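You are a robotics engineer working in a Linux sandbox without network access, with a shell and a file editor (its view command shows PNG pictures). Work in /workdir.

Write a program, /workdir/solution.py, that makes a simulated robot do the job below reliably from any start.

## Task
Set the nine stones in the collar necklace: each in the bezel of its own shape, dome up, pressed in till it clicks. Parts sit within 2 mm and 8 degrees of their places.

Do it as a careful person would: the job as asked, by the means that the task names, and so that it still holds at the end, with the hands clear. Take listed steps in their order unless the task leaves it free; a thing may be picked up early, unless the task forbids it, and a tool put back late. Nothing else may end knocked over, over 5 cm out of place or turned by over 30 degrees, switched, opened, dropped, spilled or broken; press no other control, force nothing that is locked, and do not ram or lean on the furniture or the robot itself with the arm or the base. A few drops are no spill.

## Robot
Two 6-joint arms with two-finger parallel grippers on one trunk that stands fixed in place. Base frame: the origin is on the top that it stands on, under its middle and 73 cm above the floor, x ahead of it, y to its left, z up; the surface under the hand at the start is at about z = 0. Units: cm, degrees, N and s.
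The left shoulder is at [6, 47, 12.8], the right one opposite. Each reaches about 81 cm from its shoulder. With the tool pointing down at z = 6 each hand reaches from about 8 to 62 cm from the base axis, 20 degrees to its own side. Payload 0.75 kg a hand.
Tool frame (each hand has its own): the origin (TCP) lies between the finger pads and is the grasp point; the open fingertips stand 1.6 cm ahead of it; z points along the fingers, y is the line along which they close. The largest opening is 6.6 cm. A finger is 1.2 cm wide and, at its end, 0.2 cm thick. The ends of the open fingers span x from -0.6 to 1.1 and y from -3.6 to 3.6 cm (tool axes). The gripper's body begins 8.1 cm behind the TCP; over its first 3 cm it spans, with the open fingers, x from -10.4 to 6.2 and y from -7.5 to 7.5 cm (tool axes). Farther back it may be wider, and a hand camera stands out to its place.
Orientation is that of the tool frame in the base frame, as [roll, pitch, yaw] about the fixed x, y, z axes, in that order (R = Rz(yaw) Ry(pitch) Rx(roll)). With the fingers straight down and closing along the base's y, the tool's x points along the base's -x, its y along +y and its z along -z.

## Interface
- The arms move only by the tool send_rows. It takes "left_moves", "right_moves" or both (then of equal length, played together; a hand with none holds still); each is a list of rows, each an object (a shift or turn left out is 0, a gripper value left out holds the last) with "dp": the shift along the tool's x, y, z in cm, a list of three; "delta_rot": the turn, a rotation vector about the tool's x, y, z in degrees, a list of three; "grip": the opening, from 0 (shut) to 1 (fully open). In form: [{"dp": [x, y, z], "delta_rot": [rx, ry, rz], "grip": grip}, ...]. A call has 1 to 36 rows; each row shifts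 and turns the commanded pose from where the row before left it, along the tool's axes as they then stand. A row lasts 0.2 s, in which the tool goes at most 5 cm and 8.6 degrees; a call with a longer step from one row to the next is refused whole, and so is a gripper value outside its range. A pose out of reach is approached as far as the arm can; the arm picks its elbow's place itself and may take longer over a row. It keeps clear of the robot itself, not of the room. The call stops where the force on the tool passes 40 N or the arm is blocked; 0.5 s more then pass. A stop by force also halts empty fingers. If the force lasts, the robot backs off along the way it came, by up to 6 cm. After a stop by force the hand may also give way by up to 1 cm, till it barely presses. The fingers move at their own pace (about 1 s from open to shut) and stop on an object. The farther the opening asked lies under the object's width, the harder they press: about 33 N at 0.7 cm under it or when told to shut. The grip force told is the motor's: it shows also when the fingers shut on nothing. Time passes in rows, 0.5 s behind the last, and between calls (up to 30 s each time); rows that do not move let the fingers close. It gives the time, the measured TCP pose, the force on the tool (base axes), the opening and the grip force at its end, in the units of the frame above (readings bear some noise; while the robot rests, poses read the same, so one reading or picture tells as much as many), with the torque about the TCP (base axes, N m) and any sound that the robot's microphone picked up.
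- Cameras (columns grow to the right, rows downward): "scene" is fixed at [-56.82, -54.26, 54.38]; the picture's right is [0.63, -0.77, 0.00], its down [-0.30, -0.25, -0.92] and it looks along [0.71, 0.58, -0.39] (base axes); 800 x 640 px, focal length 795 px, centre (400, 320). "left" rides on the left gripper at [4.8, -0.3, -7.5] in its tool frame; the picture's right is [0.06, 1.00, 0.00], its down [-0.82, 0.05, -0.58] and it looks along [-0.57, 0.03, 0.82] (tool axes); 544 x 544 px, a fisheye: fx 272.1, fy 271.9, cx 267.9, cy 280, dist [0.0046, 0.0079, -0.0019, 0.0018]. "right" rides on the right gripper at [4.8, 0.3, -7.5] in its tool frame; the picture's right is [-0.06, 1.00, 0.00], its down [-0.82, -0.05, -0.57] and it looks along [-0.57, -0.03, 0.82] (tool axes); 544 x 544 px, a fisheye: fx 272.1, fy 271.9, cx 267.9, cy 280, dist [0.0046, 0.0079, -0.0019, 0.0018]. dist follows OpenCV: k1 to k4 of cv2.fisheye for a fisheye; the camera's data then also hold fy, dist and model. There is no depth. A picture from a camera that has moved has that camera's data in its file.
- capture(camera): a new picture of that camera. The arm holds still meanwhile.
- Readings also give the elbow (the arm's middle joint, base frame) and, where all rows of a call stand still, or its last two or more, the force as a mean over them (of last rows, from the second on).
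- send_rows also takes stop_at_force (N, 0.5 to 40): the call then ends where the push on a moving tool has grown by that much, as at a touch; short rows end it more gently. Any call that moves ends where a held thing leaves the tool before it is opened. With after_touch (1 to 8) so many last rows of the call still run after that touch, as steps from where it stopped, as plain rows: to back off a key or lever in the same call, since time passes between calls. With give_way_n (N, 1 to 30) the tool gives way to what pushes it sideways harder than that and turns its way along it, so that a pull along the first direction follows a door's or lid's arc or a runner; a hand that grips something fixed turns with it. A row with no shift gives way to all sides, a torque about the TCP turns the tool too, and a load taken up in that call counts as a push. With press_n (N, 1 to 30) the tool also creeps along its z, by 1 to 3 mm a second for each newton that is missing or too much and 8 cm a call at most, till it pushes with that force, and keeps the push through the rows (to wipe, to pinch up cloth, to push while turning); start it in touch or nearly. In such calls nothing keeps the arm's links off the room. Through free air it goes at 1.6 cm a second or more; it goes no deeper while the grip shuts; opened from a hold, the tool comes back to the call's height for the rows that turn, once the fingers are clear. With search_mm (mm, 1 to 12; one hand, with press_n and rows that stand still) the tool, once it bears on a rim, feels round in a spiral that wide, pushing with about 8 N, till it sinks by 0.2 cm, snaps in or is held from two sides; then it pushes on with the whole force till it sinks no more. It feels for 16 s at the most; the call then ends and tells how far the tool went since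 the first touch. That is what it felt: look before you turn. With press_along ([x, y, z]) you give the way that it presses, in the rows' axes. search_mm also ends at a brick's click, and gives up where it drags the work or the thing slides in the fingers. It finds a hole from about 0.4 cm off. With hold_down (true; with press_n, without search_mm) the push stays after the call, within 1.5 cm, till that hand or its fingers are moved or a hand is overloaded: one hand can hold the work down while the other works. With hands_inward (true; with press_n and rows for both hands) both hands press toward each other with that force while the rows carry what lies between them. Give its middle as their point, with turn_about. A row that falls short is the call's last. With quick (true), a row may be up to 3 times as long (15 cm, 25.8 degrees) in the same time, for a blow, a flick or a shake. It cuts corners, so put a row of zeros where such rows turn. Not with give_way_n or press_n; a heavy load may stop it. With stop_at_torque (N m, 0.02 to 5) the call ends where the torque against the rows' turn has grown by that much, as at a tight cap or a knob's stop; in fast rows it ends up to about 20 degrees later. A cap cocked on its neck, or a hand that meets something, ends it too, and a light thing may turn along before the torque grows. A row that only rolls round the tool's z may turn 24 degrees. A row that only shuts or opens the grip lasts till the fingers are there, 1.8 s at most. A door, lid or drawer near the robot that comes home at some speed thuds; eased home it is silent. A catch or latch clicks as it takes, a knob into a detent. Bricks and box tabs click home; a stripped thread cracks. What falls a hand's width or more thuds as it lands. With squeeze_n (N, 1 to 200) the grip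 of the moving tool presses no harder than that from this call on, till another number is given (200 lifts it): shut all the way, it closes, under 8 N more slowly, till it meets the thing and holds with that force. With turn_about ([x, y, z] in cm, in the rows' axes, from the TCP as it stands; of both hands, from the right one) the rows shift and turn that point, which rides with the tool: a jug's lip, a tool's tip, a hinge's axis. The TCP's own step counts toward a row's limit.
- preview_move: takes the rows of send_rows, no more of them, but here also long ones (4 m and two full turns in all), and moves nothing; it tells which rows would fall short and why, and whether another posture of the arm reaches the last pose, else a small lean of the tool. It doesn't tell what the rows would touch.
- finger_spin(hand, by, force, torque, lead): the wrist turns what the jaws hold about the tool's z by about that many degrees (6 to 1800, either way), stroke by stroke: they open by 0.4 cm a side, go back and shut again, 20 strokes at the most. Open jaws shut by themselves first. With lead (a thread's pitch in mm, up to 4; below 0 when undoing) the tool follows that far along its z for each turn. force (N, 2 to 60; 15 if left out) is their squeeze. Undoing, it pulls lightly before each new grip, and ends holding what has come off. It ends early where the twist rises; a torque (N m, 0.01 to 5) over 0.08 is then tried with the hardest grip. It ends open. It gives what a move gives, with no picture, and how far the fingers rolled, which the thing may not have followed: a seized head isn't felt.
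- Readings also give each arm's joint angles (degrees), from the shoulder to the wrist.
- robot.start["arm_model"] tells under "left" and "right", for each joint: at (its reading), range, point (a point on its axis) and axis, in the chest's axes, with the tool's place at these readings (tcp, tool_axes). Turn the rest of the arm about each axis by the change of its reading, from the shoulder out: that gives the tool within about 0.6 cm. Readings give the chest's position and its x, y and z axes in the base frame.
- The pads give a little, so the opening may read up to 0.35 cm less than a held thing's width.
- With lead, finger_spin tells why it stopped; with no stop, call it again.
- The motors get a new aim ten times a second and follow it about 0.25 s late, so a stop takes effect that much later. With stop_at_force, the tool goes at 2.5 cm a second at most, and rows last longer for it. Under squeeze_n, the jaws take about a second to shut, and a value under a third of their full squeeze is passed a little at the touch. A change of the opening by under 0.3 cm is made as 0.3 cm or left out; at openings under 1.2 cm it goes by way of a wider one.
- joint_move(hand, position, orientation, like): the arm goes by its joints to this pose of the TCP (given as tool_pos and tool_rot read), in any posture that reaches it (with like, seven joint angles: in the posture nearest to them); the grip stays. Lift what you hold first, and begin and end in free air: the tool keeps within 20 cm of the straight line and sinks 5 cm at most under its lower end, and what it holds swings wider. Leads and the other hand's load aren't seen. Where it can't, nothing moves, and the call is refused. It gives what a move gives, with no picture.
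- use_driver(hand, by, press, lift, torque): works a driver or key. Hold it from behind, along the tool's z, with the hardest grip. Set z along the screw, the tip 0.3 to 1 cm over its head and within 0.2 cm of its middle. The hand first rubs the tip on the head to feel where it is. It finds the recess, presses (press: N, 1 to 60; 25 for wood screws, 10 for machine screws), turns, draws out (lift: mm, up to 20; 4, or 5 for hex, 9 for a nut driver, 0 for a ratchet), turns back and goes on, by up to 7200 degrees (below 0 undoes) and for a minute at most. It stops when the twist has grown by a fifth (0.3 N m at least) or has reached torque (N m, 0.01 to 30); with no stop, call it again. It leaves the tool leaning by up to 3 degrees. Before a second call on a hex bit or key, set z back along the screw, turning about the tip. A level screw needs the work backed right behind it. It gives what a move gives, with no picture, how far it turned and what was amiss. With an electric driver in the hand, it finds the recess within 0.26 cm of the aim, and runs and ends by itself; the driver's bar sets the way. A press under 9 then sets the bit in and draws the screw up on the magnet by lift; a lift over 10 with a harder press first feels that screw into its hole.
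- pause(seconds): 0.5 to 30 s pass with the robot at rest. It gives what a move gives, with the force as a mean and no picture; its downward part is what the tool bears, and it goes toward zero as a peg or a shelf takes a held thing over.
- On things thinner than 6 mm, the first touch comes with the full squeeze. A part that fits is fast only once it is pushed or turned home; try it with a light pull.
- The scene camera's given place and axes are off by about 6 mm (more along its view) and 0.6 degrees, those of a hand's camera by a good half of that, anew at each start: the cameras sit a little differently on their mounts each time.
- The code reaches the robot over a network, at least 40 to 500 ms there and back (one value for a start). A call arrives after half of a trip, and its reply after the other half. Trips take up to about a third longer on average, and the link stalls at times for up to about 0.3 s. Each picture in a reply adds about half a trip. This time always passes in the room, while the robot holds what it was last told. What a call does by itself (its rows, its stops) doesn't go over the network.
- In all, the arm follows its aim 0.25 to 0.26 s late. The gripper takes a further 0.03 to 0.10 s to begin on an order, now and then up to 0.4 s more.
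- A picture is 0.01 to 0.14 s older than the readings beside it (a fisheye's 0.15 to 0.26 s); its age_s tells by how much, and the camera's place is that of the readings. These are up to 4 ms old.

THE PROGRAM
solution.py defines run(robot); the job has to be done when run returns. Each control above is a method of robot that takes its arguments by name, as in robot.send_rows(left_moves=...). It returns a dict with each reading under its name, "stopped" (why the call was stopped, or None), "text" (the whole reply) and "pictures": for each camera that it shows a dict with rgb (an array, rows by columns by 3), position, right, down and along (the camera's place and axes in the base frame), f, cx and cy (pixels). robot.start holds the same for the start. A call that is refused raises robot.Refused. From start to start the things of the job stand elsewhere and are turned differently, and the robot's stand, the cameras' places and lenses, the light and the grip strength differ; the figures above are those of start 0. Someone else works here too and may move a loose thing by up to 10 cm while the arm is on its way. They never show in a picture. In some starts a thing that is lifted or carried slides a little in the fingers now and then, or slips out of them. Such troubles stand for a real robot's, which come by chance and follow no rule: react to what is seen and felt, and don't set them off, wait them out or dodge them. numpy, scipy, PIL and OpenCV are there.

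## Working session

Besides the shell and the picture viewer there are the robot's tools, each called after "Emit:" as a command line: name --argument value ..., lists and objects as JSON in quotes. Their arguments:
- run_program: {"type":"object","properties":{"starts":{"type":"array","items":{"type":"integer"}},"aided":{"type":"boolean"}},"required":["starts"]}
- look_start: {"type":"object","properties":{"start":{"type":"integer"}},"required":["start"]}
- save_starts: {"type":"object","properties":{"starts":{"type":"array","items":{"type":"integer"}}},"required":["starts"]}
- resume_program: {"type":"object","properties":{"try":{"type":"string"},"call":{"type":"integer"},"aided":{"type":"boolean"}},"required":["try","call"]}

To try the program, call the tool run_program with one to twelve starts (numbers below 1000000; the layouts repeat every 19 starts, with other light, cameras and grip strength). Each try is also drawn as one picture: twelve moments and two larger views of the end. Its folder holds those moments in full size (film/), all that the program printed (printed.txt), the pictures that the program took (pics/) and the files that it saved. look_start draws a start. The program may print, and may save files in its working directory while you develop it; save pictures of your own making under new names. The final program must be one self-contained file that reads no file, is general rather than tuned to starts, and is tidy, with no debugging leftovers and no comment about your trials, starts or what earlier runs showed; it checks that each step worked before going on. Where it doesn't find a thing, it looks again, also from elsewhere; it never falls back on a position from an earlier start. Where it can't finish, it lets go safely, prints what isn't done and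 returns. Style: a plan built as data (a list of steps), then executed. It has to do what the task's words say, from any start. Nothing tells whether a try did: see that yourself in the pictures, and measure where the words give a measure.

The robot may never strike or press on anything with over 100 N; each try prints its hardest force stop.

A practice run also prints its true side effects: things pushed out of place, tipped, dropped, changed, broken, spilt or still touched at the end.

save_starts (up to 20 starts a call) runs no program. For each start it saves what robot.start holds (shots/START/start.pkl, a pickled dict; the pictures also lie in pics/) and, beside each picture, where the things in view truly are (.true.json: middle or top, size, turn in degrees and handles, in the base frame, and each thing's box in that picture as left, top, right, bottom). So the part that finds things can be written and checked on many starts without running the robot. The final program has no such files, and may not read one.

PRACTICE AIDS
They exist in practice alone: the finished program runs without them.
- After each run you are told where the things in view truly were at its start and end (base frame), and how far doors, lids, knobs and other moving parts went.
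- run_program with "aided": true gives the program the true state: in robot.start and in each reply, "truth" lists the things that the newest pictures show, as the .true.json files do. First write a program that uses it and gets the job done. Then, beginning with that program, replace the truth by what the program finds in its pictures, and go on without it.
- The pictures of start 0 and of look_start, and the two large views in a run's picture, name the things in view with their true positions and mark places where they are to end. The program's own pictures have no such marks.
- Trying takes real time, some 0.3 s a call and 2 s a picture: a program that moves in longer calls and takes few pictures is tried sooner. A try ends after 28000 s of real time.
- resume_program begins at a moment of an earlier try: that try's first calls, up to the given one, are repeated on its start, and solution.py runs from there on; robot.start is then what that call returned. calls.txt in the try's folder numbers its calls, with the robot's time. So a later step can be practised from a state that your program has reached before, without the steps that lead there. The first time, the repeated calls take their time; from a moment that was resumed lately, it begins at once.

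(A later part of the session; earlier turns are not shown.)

```bash
cd /workdir && cat dev/p4_job.py
```

```text
# ---------------------------------------------------------------------------------------------------
# The job

GRIP_HEIGHT = 0.4  # of the fingertips over the foot of the stone that they hold
GRIP_ROOM = 1.0  # the fingers open this much wider than a stone to take it
RESTING = 2.7  # height of a stone's foot in its bezel before it is pressed
CARRY = 5.0  # height of a carried stone's foot
TRAVEL = 5.8  # least height of the empty fingertips on their way
PUSHES = (8, 20, 26, 32)
BOARD_HALF = np.array([13.0, 27.0])
LEANS = (0, 15, -15, 28, -28)  # of the hand about its closing line, to get past the robot's body
STEEP_LEANS = range(-40, 41, 5)  # to turn a fallen stone up
GRIPPER_CORNERS = ((-10.7, 0, 9.7), (6.0, 0, 7.8))  # what comes lowest when the hand leans
LOOKOUTS = ((24, 20, 27), (36, 24, 24), (14, 24, 24), (28, 4, 19), (40, 10, 16))  # for the left hand
PARKED = (32, 47, 20)
SHOULDER_ROOM = 17.0  # the open hand needs this much
FREE_SPOTS = ((-7.8, -8.6), (-7.8, 8.6), (2.5, -2.5), (2.5, 2.5))  # on the pad, in the necklace's frame
MOST_SETBACKS = 10  # for one bezel or one arm
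MOST_PLANS = 150


@dataclass(eq=False)
class Stone:
    shape: Shape
    pose: np.ndarray


@dataclass(eq=False)
class Order:
    """A stone on its way to its bezel, or to a free spot first."""
    stone: Stone
    bezel: Bezel
    arm: Arm
    spot: np.ndarray = None
    held: np.ndarray = None  # the stone's pose in the hand's frame
    width: float = None  # the opening that is read while it is held
    clicks: int = None  # how many the arm had heard before the stone went in


def outside_box(points, frame, half):
    """Level distance of points from a rectangle, below zero inside it."""
    beyond = abs(transform(inverse(frame), points)[:, :2]) - half
    return np.linalg.norm(np.maximum(beyond, 0), axis=1) + np.minimum(beyond.max(1), 0)


def wall_grip(shape, yaw, lean=0):
    """The hand's pose, in a stone's frame, that holds it by its wall."""
    return level((shape.grip_x, 0, GRIP_HEIGHT + 0.4 * np.sin(np.radians(abs(lean)))), yaw) @ leaning(lean)


def above(hand, floor):
    """A leaning hand's pose, raised if need be so that the corners of its fingertips stay clear of this height."""
    return raised(hand, max(floor + 0.3 + 0.5 * abs(hand[2, 0]) - hand[2, 3], 0))


def clears_stones(hand):
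    """Whether the body of a leaning hand stays above the set stones."""
    return transform(hand, GRIPPER_CORNERS)[:, 2].min() > SEAT + STONE_HEIGHT + 0.2


class Job:
    def __init__(self, robot):
        self.robot = robot
        self.arms = [Arm(robot, "right"), Arm(robot, "left")]
        self.necklace = self.board = None
        self.views, self.loose = [], []
        self.filled, self.clicked = {}, set()  # filled tells the order that brought each bezel its stone
        self.setbacks = Counter()
        self.in_hand = None  # the order whose stone is being carried
        self.awkward = None  # the order whose stone can't be set from where or how it lies
        self.searched = self.inspected = False

    @property
    def empty(self):
        return [bezel for bezel in BEZELS if bezel not in self.filled]

    @property
    def ready_arms(self):
        return [arm for arm in self.arms if arm.calibrated]

    def seat(self, bezel):
        return self.necklace @ bezel.seat

    def goal(self, order):
        return self.seat(order.bezel) if order.spot is None else order.spot

    def support_at(self, point):
        """The height of the foot of a stone at this point, if it isn't on the bare table."""
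        if outside_box([point], self.necklace, PAD_HALF)[0] > 0:
            return BOARD_TOP
        on_plate = any(apart(self.seat(bezel), pose(point)) < 2.6 for bezel in BEZELS)
        return RESTING + 0.05 if on_plate else PAD_TOP

    # Getting about

    def way_to(self, arm, hand, height=TRAVEL):
        """Poses that take the hand over all that is on the table, and past the robot's body; or None."""
        if apart(arm.hand, hand) < 1.5 and abs(wrap(yaw_of(arm.hand) - yaw_of(hand))) < 20:
            return [hand] if arm.clears_body([hand]) else None
        for over in (height, height + 4, height + 9):
            way = [at_height(end, over) for end in (arm.hand, hand) if end[2, 3] < over - 0.5] + [hand]
            if arm.clears_body(way):
                return way
        return None

    def travel(self, arm, hand, height=TRAVEL):
        way = self.way_to(arm, hand, height)
        if way is None:
            raise Trouble(f"the {arm.side} hand has no way to {hand[:3, 3].round(1)}")
        for corner in way:
            arm.move(corner)

    def hand_over(self, arm, point):
        """An upright pose of the hand over a point, as low as it travels and with little turning."""
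        yaws = yaw_of(arm.hand) + np.array(sorted(range(-165, 181, 15), key=abs))
        for height in (TRAVEL, TRAVEL + 3, TRAVEL + 7):
            hands = [level((*point[:2], height), yaw) for yaw in yaws]
            for hand in sorted(filter(arm.reaches, hands), key=lambda hand: abs(arm.joints_for(hand)[5]) > 160):
                if self.way_to(arm, hand):
                    return hand
        raise Trouble(f"the {arm.side} hand can't get over {np.round(point[:2], 1)}")

    def hover(self, arm, place):
        """Brings the open hand over a place, or beside it where that is too near the arm's shoulder."""
        shoulder = arm.pivots[0, :2]
        outwards = place[:2, 3] - shoulder
        arm.open_wide()
        self.travel(arm, self.hand_over(arm, shoulder + unit(outwards) * max(np.linalg.norm(outwards), SHOULDER_ROOM)))

    def go_to(self, arm, place):
        arm.open_wide()
        self.travel(arm, level(np.multiply(place, (1, arm.sign, 1)), 180))

    def park(self, arm):
        if apart(arm.hand, level(np.multiply(PARKED, (1, arm.sign, 1)))) > 5:
            self.go_to(arm, PARKED)

    def make_room_for(self, arm):
        for other in self.arms:
            if other is not arm:
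                self.park(other)

    # The necklace

    def sight_necklace(self, arm, picture):
        """The necklace's pose in the camera's frame, or None. Each sighting calibrates the arm further."""
        edges = necklace_edges(self.empty)

        def guesses():
            if arm.sightings:
                yield self.necklace, 0.0
                yield self.necklace, 1.5
            yield from ((guess, 1.2) for guess in search_necklace(picture))

        for guess, doubt in guesses():
            fit = fit_necklace(picture, guess, edges, doubt)
            if fit.match > 0.7 and fit.points > 70:
                break
        else:
            return None
        seen = picture.camera @ fit.pose
        if self.necklace is None:
            seen = level(picture.camera[:3, 3], yaw_of(seen)) @ pose(-inverse(fit.pose)[:3, 3])
            self.necklace = self.board = at_height(seen, 0)
        elif len(arm.sightings) >= 3 and apart(seen, self.necklace) > 1:
            self.necklace = at_height(level(seen[:3, 3], yaw_of(seen)), 0)
        arm.calibrate(self.necklace, fit)
        return fit.pose

    def look_with_open_hand(self, arm):
        data = self.robot.capture(camera=arm.side)["pictures"][arm.side]
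        arm.measure_mount(data)
        self.views.append((arm, arm.joints, arm.picture(data)))
        return self.sight_necklace(arm, self.views[-1][2]) is not None

    def find_necklace(self, arm):
        self.make_room_for(arm)
        for place in LOOKOUTS:
            self.go_to(arm, place)
            if self.look_with_open_hand(arm):
                return
        raise Trouble("the necklace wasn't found")

    def calibrate(self, arm):
        """Sights the necklace from near by, with the hand turned either way."""
        for x, heading in ((4, 180), (-3, 0), (0, 90 * arm.sign), (0, 180)):
            hand = level(self.necklace[:3, 3] + [x, 7 * arm.sign, 10], heading)
            if not arm.calibrated and arm.reaches(hand):
                self.travel(arm, hand)
                self.look_with_open_hand(arm)
        if not arm.calibrated:
            raise Trouble(f"the {arm.side} arm couldn't be calibrated")

    # Finding stones

    def new_spots(self, picture, shape, but=None):
        """What shows of this shape's colour and is no known stone, but this one; each with its rough pose."""
        known = [(stone.pose, 2.5) for stone in self.loose if stone.shape is shape and stone is not but]
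        known += [(self.seat(bezel), 1.8) for bezel in self.filled if bezel.shape is shape]
        spots = []
        for spot in colour_spots(picture, shape):
            def foot_at(z):
                return level(picture.point_at(spot.pixel, z + 0.6) - [0, 0, 0.6])

            if all(apart(foot_at(place[2, 3]), place) > margin for place, margin in known):
                place = foot_at(self.support_at(foot_at(PAD_TOP)[:3, 3]))
                spots.append((spot, foot_at(0) if place[2, 3] < 1 and on_wood(picture, shape, place) else place))
        return spots

    def note_stones(self, picture, but=None):
        for shape in SHAPES:
            if shape is not but:
                self.loose += [Stone(shape, place) for _, place in self.new_spots(picture, shape)]

    def stones_missing(self):
        return any(sum(s.shape is shape for s in self.loose) < sum(b.shape is shape for b in self.empty)
                   for shape in SHAPES)

    def find_stones(self):
        self.searched = True
        for arm, joints, picture in reversed(self.views):
            picture.camera = arm.hand_at(joints, arm.errors) @ inverse(HAND) @ arm.mount
            self.note_stones(picture)
        self.views = []
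        arms = sorted(self.ready_arms, key=lambda arm: abs(arm.hand[1, 3]))
        for place in LOOKOUTS:
            for arm in arms:
                if self.stones_missing():
                    self.make_room_for(arm)
                    self.go_to(arm, place)
                    self.note_stones(arm.look())

    def forget(self, stone):
        self.loose.remove(stone)
        self.searched = False

    def locate(self, order):
        """Measures an upright stone from right above it, and follows it if it has been moved."""
        arm, stone = order.arm, order.stone
        self.make_room_for(arm)
        for _ in range(4):
            expected = stone.pose
            self.hover(arm, expected)
            picture = arm.look()
            found = [measure_stone(picture, stone.shape, spot.pixel, place[2, 3])
                     for spot, place in self.new_spots(picture, stone.shape, stone) if apart(place, expected) < 12]
            found = [seen for seen, match in found if match > 0.6]
            if not found:
                break
            stone.pose = min(found, key=lambda seen: apart(seen, expected))
            self.note_stones(picture, stone.shape)
            if apart(stone.pose, expected) < 3:
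                return
        self.forget(stone)
        raise Trouble(f"the {stone.shape.name} stone isn't where it was")

    def survey(self, order):
        """Looks from several sides at a stone that may have fallen over or against something."""
        arm, stone, shape = order.arm, order.stone, order.stone.shape
        self.make_room_for(arm)
        self.hover(arm, stone.pose)
        hands = [level((*stone.pose[:2, 3], TRAVEL), yaw) @ pose((5, 0, 0)) for yaw in range(0, 360, 72)]
        views = []
        for hand in sorted(filter(arm.reaches, hands), key=lambda hand: arm.joints_for(hand)[5]):
            if self.way_to(arm, hand):
                self.travel(arm, hand)
                picture = arm.look()
                spots = sorted(self.new_spots(picture, shape, stone), key=lambda spot: apart(spot[1], stone.pose))
                views += [(picture, spot) for spot, place in spots[:1] if apart(place, stone.pose) < 3]
        seen, misfit = survey_stone(shape, views) if len(views) > 1 else (None, np.inf)
        if misfit > 0.065:
            self.forget(stone)
            raise Trouble(f"the {shape.name} stone isn't where it was")
        stone.pose = seen
        room = max(self.finger_room(seen @ wall_grip(shape, yaw), shape.width + GRIP_ROOM, stone)
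                   for yaw in shape.grip_yaws)
        if tilt_of(seen) > 10 or room < 0.2:
            self.awkward = order
            raise Trouble(f"the {shape.name} stone lies awkwardly")

    # Choosing grips

    def finger_room(self, hand, opening, stone):
        """How near the fingers come to anything but this stone and what it lies on."""
        points = transform(hand, [(x * (0.6 + 0.3 * z), side * (opening / 2 + 0.2 + 0.45 * z), z)
                                  for x in (-1, 0, 1) for side in (-1, 1) for z in np.arange(0, 1.6, 0.3)])
        things = [(outside_box(points, frame, half), top)
                  for frame, half, top in ((self.board, BOARD_HALF, BOARD_RIM), (self.necklace, PAD_HALF, PAD_TOP))
                  if transform(stone.pose, STONE_MIDDLE)[2] < top]
        parts = [(s.shape, s.pose, s.pose[2, 3] + STONE_HEIGHT) for s in self.loose if s is not stone]
        parts += [(b.shape, self.seat(b), SEAT + STONE_HEIGHT if b in self.filled else BEZEL_RIM) for b in BEZELS]
        things += [(np.linalg.norm(points[:, :2] - place[:2, 3], axis=1) - shape.radius - 0.1, top)
                   for shape, place, top in parts]
        return min(np.where(points[:, 2] < top, distance, np.inf).min() for distance, top in things)

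    def tightness(self, hand, opening, stone):
        return 8 * max(0.7 - self.finger_room(hand, opening, stone), 0)

    def grip_cost(self, arm, hand, opening, stone):
        """How awkward a grip is; infinite where the arm can't take it."""
        if not arm.reaches(at_height(hand, TRAVEL)):
            return np.inf
        return max(abs(arm.joints_for(hand)[5]) - 155, 0) / 5 + self.tightness(hand, opening, stone)

    def choose_grip(self, order):
        """The hand's pose to take the stone, and the stone's pose in the hand that this gives."""
        arm, stone, shape, goal = order.arm, order.stone, order.stone.shape, self.goal(order)
        inwards = np.degrees(np.arctan2(*(transform(self.necklace, (-1.5, 0, 0)) - goal[:3, 3])[1::-1]))
        for lean in LEANS:
            grips, taking, setting = {}, {}, {}
            for yaw in shape.grip_yaws:
                grips[yaw] = wall_grip(shape, yaw, lean)
                take, put = stone.pose @ grips[yaw], goal @ grips[yaw]
                taking[yaw] = self.grip_cost(arm, take, shape.width + GRIP_ROOM, stone)
                taking[yaw] += abs(wrap(yaw_of(take) - yaw_of(arm.hand))) / 120
                setting[yaw] = self.grip_cost(arm, put, shape.width + 0.2, stone)
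                setting[yaw] += 1 - np.cos(np.radians(yaw_of(put) - inwards))
            choices = [min((taking[a] + setting[b], a, b) for b in grips if (a - b) % shape.period == 0) for a in grips]
            for cost, take, put in sorted(choices):
                if np.isfinite(cost) and self.way_to(arm, stone.pose @ grips[take]):
                    return stone.pose @ grips[take], inverse(grips[put])
        raise Trouble(f"no grip was found for the {shape.name} stone")

    def choose_righting_grip(self, order):
        """The hand's pose and opening for a grip that has room, and from which it can turn the stone upwards."""
        stone = order.stone
        middle = transform(stone.pose, STONE_MIDDLE)
        points = transform(stone.pose, stone.shape.mesh) - middle
        floor = middle[2] + points[:, 2].min()
        first_yaw = yaw_of(stone.pose @ leaning(-90) if 20 < tilt_of(stone.pose) < 160 else stone.pose)

        def along_closing(yaw):
            return points @ level((0, 0, 0), yaw)[:3, 1]

        choices = []
        for yaw in first_yaw + np.arange(0, 360, 15):
            opening = 2 * abs(along_closing(yaw)).max() + GRIP_ROOM
            slant = abs(np.log(np.ptp(along_closing(yaw + 5)) / np.ptp(along_closing(yaw - 5))))
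            for lean, aside in product(STEEP_LEANS, (0, -0.3, 0.3)):
                hand = above(level(middle, yaw) @ leaning(lean) @ pose((aside, 0, -0.4)), floor)
                if clears_stones(hand):
                    tilt = min(tilt_of(leaning(back) @ inverse(hand) @ stone.pose) for back in range(-30, 41, 5))
                    cost = tilt / 25 + abs(lean) / 100 + 20 * slant + abs(aside) + self.tightness(hand, opening, stone)
                    choices.append((cost, hand, opening))
        order.arm.grip(min(choices, key=lambda choice: choice[0])[2])
        for _, hand, opening in sorted(choices, key=lambda choice: choice[0])[:100]:
            if self.way_to(order.arm, hand):
                return hand, opening
        raise Trouble(f"no grip was found for the {stone.shape.name} stone")

    # Setting a stone

    def grasp(self, order, hand, held, least, most):
        """Takes the stone, which has to stop the fingers between these two openings."""
        arm = order.arm
        over = raised(hand, STONE_HEIGHT - GRIP_HEIGHT + 0.35)
        self.travel(arm, at_height(hand, max(over[2, 3] + 1.2, 4.8)), height=4.8)
        arm.move(over)
        if arm.miss(over) > 0.18:
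            arm.come_down(over, 0.18)
        arm.move(hand)
        if arm.miss(hand) > 0.13:
            arm.come_down(hand, 0.1)
        arm.grip(0)
        self.forget(order.stone)
        if not least < arm.opening < most:
            raise Trouble(f"the grip on the {order.stone.shape.name} stone failed")
        order.held, order.width = pose((inverse(arm.hand) @ hand)[:3, 3] * (1, 0, 1)) @ held, arm.opening
        self.in_hand = order

    def pick_up(self, order):
        width = order.stone.shape.width
        order.arm.grip(width + GRIP_ROOM)
        self.grasp(order, *self.choose_grip(order), width - 0.45, width + 0.25)

    def pick_up_awkward(self, order):
        self.awkward = None
        hand, opening = self.choose_righting_grip(order)
        order.arm.grip(opening)
        self.grasp(order, hand, inverse(hand) @ order.stone.pose, 1, opening - 0.5)

    def measure_in_hand(self, order):
        """Measures the stone in the fingers against the necklace, in one picture."""
        arm, shape = order.arm, order.stone.shape
        if abs(arm.opening - order.width) > 0.4:
            raise Trouble(f"the {shape.name} stone has left the fingers")
        picture = arm.look()
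        guess = inverse(picture.camera) @ arm.hand @ order.held
        stone = fit_stone(picture, shape, guess, [0.2, 0.2, 0.12, 1.5, 1.5, 5], (12, 8, 6, 4, 2.5, 2))
        if stone.match < 0.5:
            raise Trouble(f"the {shape.name} stone doesn't show in the fingers")
        necklace = self.sight_necklace(arm, picture)
        camera = picture.camera if necklace is None else self.necklace @ inverse(necklace)
        order.held = inverse(arm.hand) @ camera @ stone.pose

    def carry(self, order):
        arm = order.arm
        for _ in range(3):
            self.travel(arm, at_height(self.goal(order), CARRY) @ inverse(order.held), height=CARRY + GRIP_HEIGHT)
            self.measure_in_hand(order)
            if apart(arm.hand @ order.held, self.goal(order)) < 0.9:
                return
        raise Trouble(f"the {order.stone.shape.name} stone didn't get over its place")

    def let_go(self, arm):
        self.in_hand = None
        arm.grip(arm.opening + 0.7)
        arm.move(raised(arm.hand, 1.2))
        arm.move(at_height(arm.hand, TRAVEL))

    def put_down(self, order):
        arm = order.arm
        hand = order.spot @ inverse(order.held)
        arm.come_down(raised(hand, 0.4), 0.15)
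        arm.move(raised(hand, -0.05), touching=True)
        self.let_go(arm)
        order.stone.pose = order.spot
        self.loose.append(order.stone)

    def lower_in(self, order):
        """Lowers the stone into its bezel. Where it stays on the rim, it is lifted and measured again."""
        arm, order.clicks = order.arm, order.arm.clicks
        for attempt in range(3):
            if attempt:
                arm.move(raised(arm.hand, 1.0))
                self.carry(order)
            hand = at_height(self.seat(order.bezel), RESTING) @ inverse(order.held)
            arm.come_down(raised(hand, BEZEL_RIM - RESTING + 0.2), 0.08)
            arm.move(raised(hand, -0.18), touching=True)
            if arm.hand[2, 3] < hand[2, 3] + 0.25:
                break
        self.let_go(arm)
        self.filled[order.bezel] = order
        self.inspected = False

    def check_seat(self, order):
        """Makes sure that the stone lies in its bezel."""
        arm, shape, bezel = order.arm, order.stone.shape, order.bezel
        picture = arm.look()
        necklace = self.sight_necklace(arm, picture)
        necklace = inverse(picture.camera) @ self.necklace if necklace is None else necklace
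        resting = necklace @ at_height(bezel.seat, RESTING)
        fit = fit_stone(picture, shape, resting, [0.3, 0.3, 0.08, 3, 3, 5])
        off = inverse(resting) @ fit.pose
        if fit.match < 0.6 or np.linalg.norm(transform(off, (0, 0, 1))[:2]) > 0.22 or abs(yaw_of(off)) > 8:
            self.vacate(bezel)
            self.note_stones(picture)
            raise Trouble(f"the {shape.name} stone isn't in its bezel")

    def vacate(self, bezel):
        del self.filled[bezel]
        self.clicked.discard(bezel)
        self.searched = False

    def press(self, order):
        """Pushes the stone straight down with the shut fingertips, harder and harder, till it clicks."""
        arm, bezel = order.arm, order.bezel
        arm.grip(0)
        if arm.opening > 0.3:
            raise Trouble(f"the {arm.side} fingers don't shut")
        top = at_height(self.hand_over(arm, self.seat(bezel)[:3, 3]), RESTING + STONE_HEIGHT)
        self.travel(arm, at_height(top, TRAVEL))
        arm.come_down(raised(top, 0.3), 0.08)
        arm.move(raised(top, -0.1), touching=True)
        for force in PUSHES:
            if arm.clicks == order.clicks:
                arm.push(raised(top, -0.05), force)
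        arm.push(top, 0)
        if arm.clicks > order.clicks:
            self.clicked.add(bezel)
        else:
            self.vacate(bezel)
            order.stone.pose, self.awkward = at_height(self.seat(bezel), RESTING), order
            self.loose.append(order.stone)
        arm.move(raised(top, 0.8))
        arm.move(at_height(top, TRAVEL))
        if bezel not in self.clicked:
            raise Trouble(f"the {bezel.shape.name} stone didn't click")

    def return_to_bezel(self, order):
        self.make_room_for(order.arm)
        self.hover(order.arm, self.seat(order.bezel))

    def shows_filled(self, picture, bezel):
        middle = raised(self.seat(bezel), STONE_HEIGHT / 2)[:3, 3]
        return any(np.linalg.norm(picture.point_at(spot.pixel, middle[2]) - middle) < 0.9
                   for spot in colour_spots(picture, bezel.shape))

    def inspect(self):
        """Looks the necklace over from above, and from near by where a stone doesn't show in its bezel."""
        self.inspected = True
        arm = min(self.ready_arms, key=lambda arm: abs(arm.hand[1, 3]))
        arm.open_wide()
        self.travel(arm, level(self.necklace[:3, 3] + [2, 7 * arm.sign, 10], 180))
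        overview = arm.look()
        for bezel, order in list(self.filled.items()):
            if not self.shows_filled(overview, bezel):
                self.return_to_bezel(order)
                if not self.shows_filled(order.arm.look(), bezel):
                    self.vacate(bezel)

    def set_aside(self, order):
        """Puts the stone, if it is still between the fingers, on the pad, as upright as the hand can turn it."""
        arm = order.arm
        arm.grip(0)
        if arm.opening < 1:
            self.in_hand = None
            return
        choices = []
        for spot, lean, turn in product(self.free_spots(), STEEP_LEANS, range(-150, 181, 30)):
            place = level((0, 0, 0), yaw_of(arm.hand) + turn) @ leaning(lean) @ order.held
            lowest = transform(place, order.stone.shape.mesh)[:, 2].min()
            place = pose(spot[:3, 3] - (*transform(place, STONE_MIDDLE)[:2], lowest)) @ place
            hand = above(place @ inverse(order.held), PAD_TOP - 0.1)
            if clears_stones(hand):
                choices.append((tilt_of(place) / 10 + apart(spot, self.necklace) / 5 + abs(turn) / 360, hand))
        for _, hand in sorted(choices, key=lambda choice: choice[0]):
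            if self.way_to(arm, hand):
                order.spot = hand @ order.held
                self.travel(arm, at_height(hand, TRAVEL))
                self.put_down(order)
                return
        raise Trouble(f"there is no place to put the {order.stone.shape.name} stone")

    # Planning

    def free_spots(self):
        spots = [self.necklace @ level((x, y, PAD_TOP), 90) for x, y in FREE_SPOTS]
        return [spot for spot in spots if all(apart(spot, stone.pose) > 4 for stone in self.loose)] or spots

    def steps_for(self, stone, bezel):
        """Where no arm reaches both the stone and the bezel, one leaves the stone on the pad for the other."""
        in_doubt = any(self.setbacks[other] for other in BEZELS if other.shape is bezel.shape)
        fetching = [self.survey] * in_doubt + [self.locate, self.pick_up, self.carry]
        ends = [level((*end[:2, 3], TRAVEL)) for end in (stone.pose, self.seat(bezel))]
        arm = max(self.ready_arms, key=lambda arm: min(map(arm.spare_reach, ends)))
        steps = []
        if min(map(arm.spare_reach, ends)) < 3:
            giver, arm = (max(self.ready_arms, key=lambda arm: arm.spare_reach(end)) for end in ends)
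            spot = max(self.free_spots(), key=lambda spot: min(giver.spare_reach(spot), arm.spare_reach(spot)))
            order = Order(stone, bezel, giver, spot)
            steps += [(step, order) for step in (*fetching, self.put_down)]
        order = Order(stone, bezel, arm)
        return steps + [(step, order) for step in (*fetching, self.lower_in, self.check_seat, self.press)]

    def freeing_steps(self):
        """These follow a step that left a stone in the fingers or a hand down among the things."""
        if self.in_hand:
            return [(self.set_aside, self.in_hand)]
        return [(self.let_go, arm) for arm in self.arms if arm.hand[2, 3] < TRAVEL - 0.6]

    def righting_steps(self):
        return [(step, self.awkward) for step in (self.pick_up_awkward, self.set_aside)] if self.awkward else []

    def scouting_steps(self):
        steps = [(step, arm) for arm in reversed(self.arms) for step in (self.find_necklace, self.calibrate)
                 if not arm.calibrated and self.setbacks[arm] < MOST_SETBACKS]
        if steps or (self.ready_arms and self.stones_missing() and not self.searched):
            steps.append((self.find_stones,))
        return steps

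    def setting_steps(self):
        """Stones in bezels are pressed first; of the others, those on the pad and those of the arm at work."""
        wanted = [bezel for bezel in BEZELS if bezel not in self.clicked and self.setbacks[bezel] < MOST_SETBACKS]
        steps = [(step, self.filled[bezel]) for bezel in wanted if bezel in self.filled
                 for step in (self.return_to_bezel, self.check_seat, self.press)]
        errands = []
        for shape in SHAPES:
            bezels = [bezel for bezel in wanted if bezel.shape is shape and bezel not in self.filled]
            stones = [stone for stone in self.loose if stone.shape is shape]
            ways = np.reshape([apart(self.seat(bezel), stone.pose) ** 2 for bezel in bezels for stone in stones],
                              (len(bezels), len(stones)))
            errands += [self.steps_for(stones[s], bezels[b]) for b, s in zip(*optimize.linear_sum_assignment(ways))]
        at_work = min(self.arms, key=lambda arm: abs(arm.hand[1, 3]))
        errands.sort(key=lambda errand: (errand[0][1].stone.pose[2, 3] < PAD_TOP - 0.5,
                                         sum(order.arm is not at_work for _, order in (errand[0], errand[-1]))))
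        return steps + [step for errand in errands for step in errand]

    def checking_steps(self):
        return [(self.inspect,)] if self.filled and not self.inspected else []

    def plan(self):
        """The steps that follow from what is known now, each a method with its arguments."""
        return (self.freeing_steps() or self.righting_steps() or self.scouting_steps() or self.setting_steps()
                or self.checking_steps())

    def execute(self, plan):
        """Takes the steps in their order, up to the first that doesn't work."""
        for step, *arguments in plan:
            try:
                step(*arguments)
            except (Trouble, self.robot.Refused) as trouble:
                print(f"Setback: {trouble}.")
                self.setbacks.update(subject.bezel if isinstance(subject, Order) else subject for subject in arguments)
                return

    def report(self):
        for bezel in BEZELS:
            if bezel not in self.clicked:
                state = "its stone hasn't clicked" if bezel in self.filled else "it is empty"
                print(f"Not done: one {bezel.shape.name} bezel; {state}.")
        print(f"{len(self.clicked)} of {len(BEZELS)} stones are set.")


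def run(robot):
    job = Job(robot)
    for _ in range(MOST_PLANS):
        plan = job.plan()
        if not plan:
            break
        job.execute(plan)
    job.execute(job.freeing_steps())
    for arm in job.arms:
        job.execute([(job.park, arm)])
    job.report()
```

```bash
cd /workdir && cat dev/p2_vision.py
```

```text
# ---------------------------------------------------------------------------------------------------
# Pictures

def camera_pose(data):
    matrix = pose(data["position"])
    matrix[:3, :3] = Rotation.from_matrix(np.array([data["right"], data["down"], data["along"]]).T).as_matrix()
    return matrix


class Picture:
    """A hand camera's picture, with its fisheye lens, the pose it is taken to have, and where the fingertips show."""

    def __init__(self, data, camera, mount, opening):
        self.rgb = np.asarray(data["rgb"], np.float32)
        self.camera = camera
        self.focal = np.array([data["f"], data["fy"]])
        self.centre = np.array([data["cx"], data["cy"]])
        self.lens = np.r_[data["dist"][::-1], 1]
        self.grey = self.rgb.min(2)
        red, green, blue = np.moveaxis(self.rgb, 2, 0)
        self.chroma = np.stack([0.707 * (red - green), 0.408 * (red + green - 2 * blue)])
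        corners = (FINGER[0] + [0, opening / 2, 0]) * [[1, -1, 1], [1, 1, 1]]
        self.tips = self.pixels(transform(inverse(mount), corners))

    def pixels(self, points):
        """Where points of the camera's frame show."""
        xy, z = points[..., :2], points[..., 2:]
        angle = np.arctan2(np.linalg.norm(xy, axis=-1, keepdims=True), z)
        return unit(xy) * angle * np.polyval(self.lens, angle ** 2) * self.focal + self.centre

    def project(self, points):
        return self.pixels(transform(inverse(self.camera), points))

    def rays(self, pixels):
        """The directions in which these pixels look."""
        xy = (np.asarray(pixels) - self.centre) / self.focal
        radius = angle = np.linalg.norm(xy, axis=1, keepdims=True)
        for _ in range(5):
            angle = radius / np.polyval(self.lens, angle ** 2)
        return np.c_[unit(xy) * np.sin(angle), np.cos(angle)] @ self.camera[:3, :3].T

    def point_at(self, pixel, z):
        """The point at height z that shows at this pixel, or None above the horizon."""
        ray = self.rays([pixel])[0]
        return None if ray[2] > -0.15 else self.camera[:3, 3] + ray * (z - self.camera[2, 3]) / ray[2]

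    def shows(self, pixels, between_fingers=False):
        """Which pixels lie in the picture and are not covered by the fingers."""
        u, v = pixels[..., 0], pixels[..., 1]
        height, width = self.grey.shape
        inside = (u > 4) & (v > 4) & (u < width - 5) & (v < height - 5)
        inside &= np.linalg.norm(pixels - self.centre, axis=-1) < 1.075 * self.focal[0]
        (left, left_v), (right, right_v) = self.tips
        outside = np.maximum(np.maximum(left - u, u - right), 0)
        free = v < np.interp(u, [left, right], [left_v, right_v]) - 7 + np.minimum(0.36 * outside, 40)
        return inside & (free | (between_fingers & (u > left) & (u < right) & (v < left_v + 150)))


def sample(image, pixels):
    return ndimage.map_coordinates(image, [pixels[..., 1], pixels[..., 0]], order=1, mode="nearest")


def profiles(image, pixels, normals, reach):
    """The image along each normal, in quarter pixels and a little beyond the reach."""
    steps = np.arange(-reach - 2, reach + 2.01, 0.25)
    line = pixels[:, None] + normals[:, None] * steps[:, None]
    return sum(sample(image, line + side * across(normals)[:, None]) for side in (-1, 0, 1)) / 3


def steepest_fall(values, reach, least):
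    """Where each profile falls fastest, counted from its middle, and whether that is a clear edge."""
    steps = np.arange(-reach - 2, reach + 2.01, 0.25)
    fall = -4 * ndimage.gaussian_filter1d(values, 3, axis=1, order=1)
    peak = np.zeros(fall.shape, bool)
    peak[:, 8:-8] = (fall[:, 8:-8] >= fall[:, 7:-9]) & (fall[:, 8:-8] > fall[:, 9:-7])
    best = np.clip(np.argmax(np.where(peak, fall * np.exp(-0.35 * (steps / reach) ** 2), 0), axis=1), 1, None)
    rows = np.arange(len(best))
    before, top, after = fall[rows, best - 1], fall[rows, best], fall[rows, best + 1]
    offset = steps[best] + 0.125 * (before - after) / np.minimum(before - 2 * top + after, -1e-6)
    return offset, peak[rows, best] & (top > least)


@dataclass
class Fit:
    pose: np.ndarray  # in the camera's frame
    spread: np.ndarray  # covariance of a twist in the thing's own frame
    points: int  # outline points that should show
    match: float  # the share of them that lie on an edge


def fit_outline(picture, guess, sigmas, find_edges, reaches, blur=0.8):
    """Moves a thing's pose in the camera's frame till its outline lies on the picture's edges.

    find_edges(pose, reach) gives the outline's points in the thing's frame, and for each its normal in
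    the picture, the offset of the nearest edge, whether there is one, and a weight. sigmas tell how
    sure the guess is, as a twist in the thing's frame; blur, how many pixels an edge may be off.
    """
    twist, prior = np.zeros(6), np.diag(1 / np.square(sigmas))
    for reach in reaches:
        points, normals, offsets, found, weights = find_edges(guess @ from_twist(twist), reach)
        if found.sum() < 8:
            return Fit(guess, np.linalg.inv(prior), len(points), 0.0)

        def along_normals(at):
            return np.sum(picture.pixels(transform(guess @ from_twist(at), points)) * normals, axis=1)

        edges = along_normals(twist) + offsets
        for _ in range(4):
            now = along_normals(twist)
            slopes = np.stack([(along_normals(twist + 1e-4 * axis) - now) / 1e-4 for axis in np.eye(6)], 1)
            trust = found * weights / (1 + (4 * (edges - now) / reach) ** 2)
            normal_matrix = slopes.T @ (slopes * trust[:, None]) + prior
            twist = twist + np.linalg.solve(normal_matrix, slopes.T @ (trust * (edges - now)) - prior @ twist)
    match = np.mean(found & (abs(edges - along_normals(twist)) < blur))
    return Fit(guess @ from_twist(twist), np.linalg.inv(normal_matrix), len(points), match)


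def edge_normals(picture, seen_pose, points, tangents):
    """Pixels of points on edges, and the edges' normals there."""
    pixels = picture.pixels(transform(seen_pose, points))
    return pixels, across(unit(picture.pixels(transform(seen_pose, points + 0.01 * tangents)) - pixels))


def fit_fingers(picture, mount, opening):
    """The tool's pose in the frame of its own camera, from the fingers' outline."""
    points, tangents = [], []
    for side in (-1, 1):
        corners = (FINGER + [0, opening / 2, 0]) * [1, side, 1]
        for start, end, count, margin in ((2, 0, 24, 0.06), (0, 1, 8, 0.2), (1, 3, 24, 0.06)):
            edge = corners[end] - corners[start]
            points.append(corners[start] + np.linspace(margin, 1 - margin, count)[:, None] * edge)
            tangents.append(np.tile(side * edge, (count, 1)))
    points, tangents = np.vstack(points), np.vstack(tangents)
    brightness = picture.rgb.mean(2)

    def find_edges(tool, reach):
        pixels, normals = edge_normals(picture, tool, points, tangents)
        return (points, normals, *steepest_fall(profiles(brightness, pixels, normals, reach), reach, 5), 1.0)

    fits = [fit_outline(picture, inverse(mount) @ pose((x, 0, 0)), [1, 1, 1, 0.01, 0.01, 0.01], find_edges,
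                        (20, 12, 7, 4, 2, 2)) for x in (0, -0.5, 0.5)]
    return max(fits, key=lambda fit: fit.match)


def visible_edges(picture, seen_pose, edges):
    """Those of the necklace's edges that should show: points, directions to the dark side, weights."""
    from_dark = np.sum((inverse(seen_pose)[:2, 3] - edges[:, :2]) * edges[:, 2:4], axis=1) > 0
    points = with_z(edges[:, :2], np.where(from_dark, edges[:, 5], edges[:, 4]))
    shown = picture.shows(picture.pixels(transform(seen_pose, points)))
    return points[shown], edges[shown, 2:4], edges[shown, 6]


def fit_necklace(picture, necklace, edges, doubt):
    """The necklace's pose in the camera's frame; doubt is how far, in cm, the guess may be off."""
    guess = inverse(picture.camera) @ necklace
    colourful = cv2.dilate(np.uint8(np.linalg.norm(picture.chroma, axis=0) > 35), np.ones((9, 9), np.uint8))
    smooth = ndimage.gaussian_filter(picture.grey, 2.5)

    def contrast(seen_pose):
        points, to_dark, _ = visible_edges(picture, seen_pose, edges[::2])
        light, dark = (sample(smooth, picture.pixels(transform(seen_pose, points + with_z(side * to_dark, 0))))
                       for side in (-0.25, 0.25))
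        return np.clip(light - dark, -40, 40).sum()

    def find_edges(seen_pose, reach):
        points, to_dark, weights = visible_edges(picture, seen_pose, edges)
        pixels, normals = edge_normals(picture, seen_pose, points, with_z(across(to_dark), 0))
        bare = sample(colourful, pixels) == 0
        offsets, found = steepest_fall(profiles(picture.grey, pixels, normals, reach), reach, 4)
        return points[bare], normals[bare], offsets[bare], found[bare], weights[bare]

    if doubt < 0.5:
        return fit_outline(picture, guess, [1, 1, 1, 3, 3, 3], find_edges, (6, 4, 3, 2, 2))
    grid = np.arange(-doubt, doubt + 0.01, 0.3)
    starts = [max((guess @ level((x, y, z), yaw) for x in grid for y in grid), key=contrast)
              for z in (-0.8, 0.8) for yaw in (-3, 3)]
    fits = [fit_outline(picture, start, [2, 2, 2, 4, 4, 4], find_edges, (12, 9, 7, 5, 4, 3, 3, 2, 2))
            for start in starts]
    return max(fits, key=lambda fit: fit.match * fit.points)


def search_necklace(picture):
    """The likeliest rough poses of the necklace: a light collar on a pad that is darker and duller than all else."""
    cell, half, yaws = 0.3, 42, range(0, 360, 6)
    xs, ys = np.arange(-5, 62, cell), np.arange(-55, 55, cell)
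    table = np.stack([*np.meshgrid(xs, ys, indexing="ij"), np.full((len(xs), len(ys)), PLATE_TOP)], -1)
    pixels = picture.project(table)
    shown = picture.shows(pixels, between_fingers=True)
    vividness = np.log(sample(picture.rgb.mean(2) + 2 * np.linalg.norm(picture.chroma, axis=0), pixels) + 20)
    plan = np.where(shown, vividness, vividness[shown].mean()).astype(np.float32)
    outer, inner = plate_edges()
    pad = PAD_HALF * [[1, 1], [1, -1], [-1, -1], [-1, 1]]
    areas = [(pad, 0), (np.vstack([outer, inner[::-1]]), 1)] + [(b.shape.outline + [b.x, b.y], 0) for b in BEZELS]
    scores = []
    for yaw in yaws:
        pattern = np.ones((2 * half + 1, 2 * half + 1), np.float32)
        for polygon, value in areas:
            corners = polygon @ level((0, 0, 0), yaw)[:2, :2].T / cell + half
            cv2.fillPoly(pattern, [np.int32(np.round(corners[:, ::-1]))], value)
        scores.append(cv2.matchTemplate(plan, cv2.GaussianBlur(pattern, (0, 0), 1.2), cv2.TM_CCOEFF_NORMED))
    scores = np.array(scores)
    peaks = np.argwhere(scores == ndimage.maximum_filter(scores, (9, 31, 31), mode=("wrap", "nearest", "nearest")))
    best = sorted(peaks, key=lambda peak: -scores[tuple(peak)])[:4]
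    return [level((xs[row + half], ys[column + half], 0), yaws[turn]) for turn, row, column in best]


def inner_colour(picture, outline):
    return np.array([np.median(sample(plane, (outline + outline.mean(0)) / 2)) for plane in picture.chroma])


def colour_edges(picture, pixels, normals, reach):
    """Along the normals of a stone's rough outline: where its colour ends, and whether that is a clear edge."""
    colours = np.stack([profiles(plane, pixels, normals, reach) for plane in picture.chroma], -1)
    towards_stone = unit(inner_colour(picture, pixels) - colours[:, -1])
    return steepest_fall(np.sum(colours * towards_stone[:, None], -1), reach, 2.5)


def fit_stone(picture, shape, guess, sigmas, reaches=(6, 4, 2.5, 2)):
    """A stone's pose in the camera's frame, from the outline of its colour."""

    def find_edges(seen_pose, reach):
        corners = picture.pixels(transform(seen_pose, shape.mesh))
        hull = cv2.convexHull(np.float32(corners), returnPoints=False)[:, 0]
        points, normals = trace(corners[hull], 1.5, shape.mesh[hull])
        pixels = picture.pixels(transform(seen_pose, points))
        return (points, normals, *colour_edges(picture, pixels, normals, reach), 1.0)

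    return fit_outline(picture, guess, [*sigmas[:5], 0.1 if shape is ROUND else sigmas[5]], find_edges, reaches, 1.2)


@dataclass
class Spot:
    pixel: np.ndarray  # its middle
    outline: np.ndarray


def colour_spots(picture, shape):
    """Where something of this stone's colour and size shows."""
    hue, saturation, value = np.moveaxis(cv2.cvtColor(cv2.blur(picture.rgb, (3, 3)) / 255, cv2.COLOR_RGB2HSV), 2, 0)
    low, high = shape.hues
    mask = ((hue - low) % 360 < high - low) & (saturation > 0.27) & (value > 0.18)
    if shape in (OVAL, HEXAGON):
        wood = (hue > 25) & (hue < 45) & (saturation > 0.2) & (value > 0.3)
        wood_hue, wood_saturation = (np.median(hue[wood]), np.median(saturation[wood])) if wood.any() else (33, 0.4)
        if shape is OVAL:
            mask &= saturation > 0.38
        else:
            mask &= hue * saturation > 1.42 * wood_hue * wood_saturation
    mask = cv2.morphologyEx(np.uint8(mask), cv2.MORPH_OPEN, np.ones((3, 3), np.uint8))
    mask = cv2.morphologyEx(mask, cv2.MORPH_CLOSE, np.ones((5, 5), np.uint8))
    spots = []
    for contour in cv2.findContours(mask, cv2.RETR_EXTERNAL, cv2.CHAIN_APPROX_NONE)[0]:
        outline = cv2.convexHull(contour)
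        hull = cv2.moments(outline)
        if hull["m00"] < 12:
            continue
        pixel = np.array([hull["m10"], hull["m01"]]) / hull["m00"]
        point = picture.point_at(pixel, BOARD_TOP + 0.6)
        if point is not None and -3 < point[0] < 55 and abs(point[1]) < 52:
            expected = cv2.contourArea(cv2.convexHull(np.float32(picture.project(shape.mesh + point - [0, 0, 0.6]))))
            if 0.25 < hull["m00"] / expected < 1.9:
                spots.append(Spot(pixel, np.float32(outline[:, 0])))
    return spots


def on_wood(picture, shape, place):
    """Whether the bare table shows round a stone."""
    pixels = picture.project(transform(place, with_z(circle(36) * (shape.radius + 1.1), 0)))
    red, green, blue = (sample(picture.rgb[..., plane], pixels[picture.shows(pixels)]) for plane in range(3))
    return np.sum((red > 1.25 * blue) & (green > 1.1 * blue)) > len(red) / 2


def measure_stone(picture, shape, pixel, support):
    """The pose of a stone that stands on its foot at this pixel and height, and how well its outline matches."""
    foot = picture.point_at(pixel, support + 0.6) - [0, 0, 0.6]
    fits = []
    for first_yaw, reaches in ((0, (12, 8, 6, 4, 2.5, 2)), (15, (6, 4, 2.5, 2))):
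        fits += [fit_stone(picture, shape, inverse(picture.camera) @ level(foot, first_yaw + yaw),
                           [1, 1, 0.04, 0.2, 0.2, 30], reaches) for yaw in np.arange(0, shape.period, 30)]
        best = max(fits, key=lambda fit: fit.match)
        seen = picture.camera @ best.pose
        foot[:2] = seen[:2, 3]
    return level(seen[:3, 3], yaw_of(seen)), best.match


def whole_outline(picture, spot):
    """A spot's outline, taken round those faces of the stone, too, that glare has made pale."""
    parts, size = [spot.outline], np.ptp(spot.outline, axis=0).max()
    light = cv2.blur(picture.grey + picture.rgb.max(2), (3, 3)) / 2
    tint = cv2.blur(np.tensordot(unit(inner_colour(picture, spot.outline)), picture.chroma, 1), (3, 3))
    glow = tint + light / 2
    pale = (light > 185) & (tint > 12) & (glow > np.median(sample(glow, spot.pixel + size * circle(36))) + 15)
    for contour in cv2.findContours(np.uint8(pale), cv2.RETR_LIST, cv2.CHAIN_APPROX_NONE)[0]:
        patch = np.float32(contour[:, 0])
        if (np.linalg.norm(patch - spot.pixel, axis=1).max() < 1.2 * size
                and any(cv2.pointPolygonTest(spot.outline, pixel, True) > -1 for pixel in patch)):
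            parts.append(patch)
    return cv2.convexHull(np.vstack(parts))[:, 0]


def touching_planes(picture, spot):
    """The outward normals of planes that go through the camera and touch a stone all round."""
    pixels, normals = trace(whole_outline(picture, spot), 1.0)
    offsets, found = colour_edges(picture, pixels, normals, 4)
    rays = picture.rays(pixels + normals * ndimage.median_filter(offsets * found, 5, mode="wrap")[:, None])
    middle = unit(rays.mean(0))
    sideways = circle(36) @ linalg.null_space([middle]).T
    return unit(sideways - np.max(rays @ sideways.T / (rays @ middle)[:, None], axis=0)[:, None] * middle)


def foot_clearness(picture, shape, place):
    """How clearly a stone at this pose shows its foot: an even face with a sharp rim, where a dome would shade off."""
    xy, normals = trace(shape.outline, 0.08)
    rim = with_z(xy - COLOUR_FRINGE * normals, shape.wall[0])
    seen = inverse(picture.camera) @ place
    to_camera = unit(inverse(seen)[:3, 3] - rim)
    shown = (to_camera[:, 2] < -0.3) & (np.sum(to_camera[:, :2] * normals, axis=1) > 0.3)
    if shown.sum() < 8:
        return 0.0
    shade = np.log(picture.rgb.sum(2) + 30)
    over_rim = profiles(shade, *edge_normals(picture, seen, rim[shown], with_z(across(normals[shown]), 0)), 4).mean(0)
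    face = sample(shade, picture.pixels(transform(seen, [rim * (share, share, 1) for share in (0.2, 0.5, 0.75)])))
    return abs(over_rim[12:] - over_rim[:-12]).max() / (face.std() + 0.03)


def survey_stone(shape, views):
    """The pose of a stone that may lie any way, and how far its outline is off, from (picture, spot) pairs.

    The outlines tell its axis. Which end is the foot is told by them and by the shading together; it is taken
    to be upside down only where its foot shows clearly.
    """
    planes = np.array([touching_planes(*view) for view in views])
    depths = np.array([normals @ picture.camera[:3, 3] for normals, (picture, _) in zip(planes, views)])
    planes = planes.reshape(-1, 3)
    shift_forgiven = np.eye(36) - 0.8 * circle(36) @ circle(36).T / 18  # no camera's place is known exactly

    def gaps(place):
        return np.max(transform(place, shape.mesh) @ planes.T, axis=0) - depths.ravel()

    def misses(place):
        return (gaps(place).reshape(depths.shape) @ shift_forgiven).ravel()

    def misfit(place):
        return np.minimum(abs(misses(place)), 0.1).mean()

    def refined(start):
        twist = optimize.least_squares(lambda twist: misses(start @ from_twist(twist)), np.zeros(6), loss="cauchy",
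                                       f_scale=0.04, x_scale=[1, 1, 1, 50, 50, 50], max_nfev=25).x
        return start @ from_twist(twist)

    def likelihood(place):
        clearness = max(foot_clearness(picture, shape, place) for picture, _ in views)
        return clearness - 5.5 * min(place[2, 2], 0) ** 4 - 600 * misfit(place)

    fits = []
    for tilt in range(0, 181, 30):
        turns = [level((0, 0, 0), yaw) @ leaning(tilt) @ level((0, 0, 0), spin)
                 for yaw in range(0, 360, 20) for spin in range(0, shape.period, 15)]
        starts = [pose(-np.linalg.lstsq(planes, gaps(turn), rcond=None)[0]) @ turn for turn in turns]
        fits += map(refined, sorted(starts, key=misfit)[:4])
    best = min(fits, key=misfit)
    turned_over = refined(best @ pose((0, 0, sum(shape.wall))) @ FACE_DOWN)
    return max(best, turned_over, key=likelihood), misfit(best)
```

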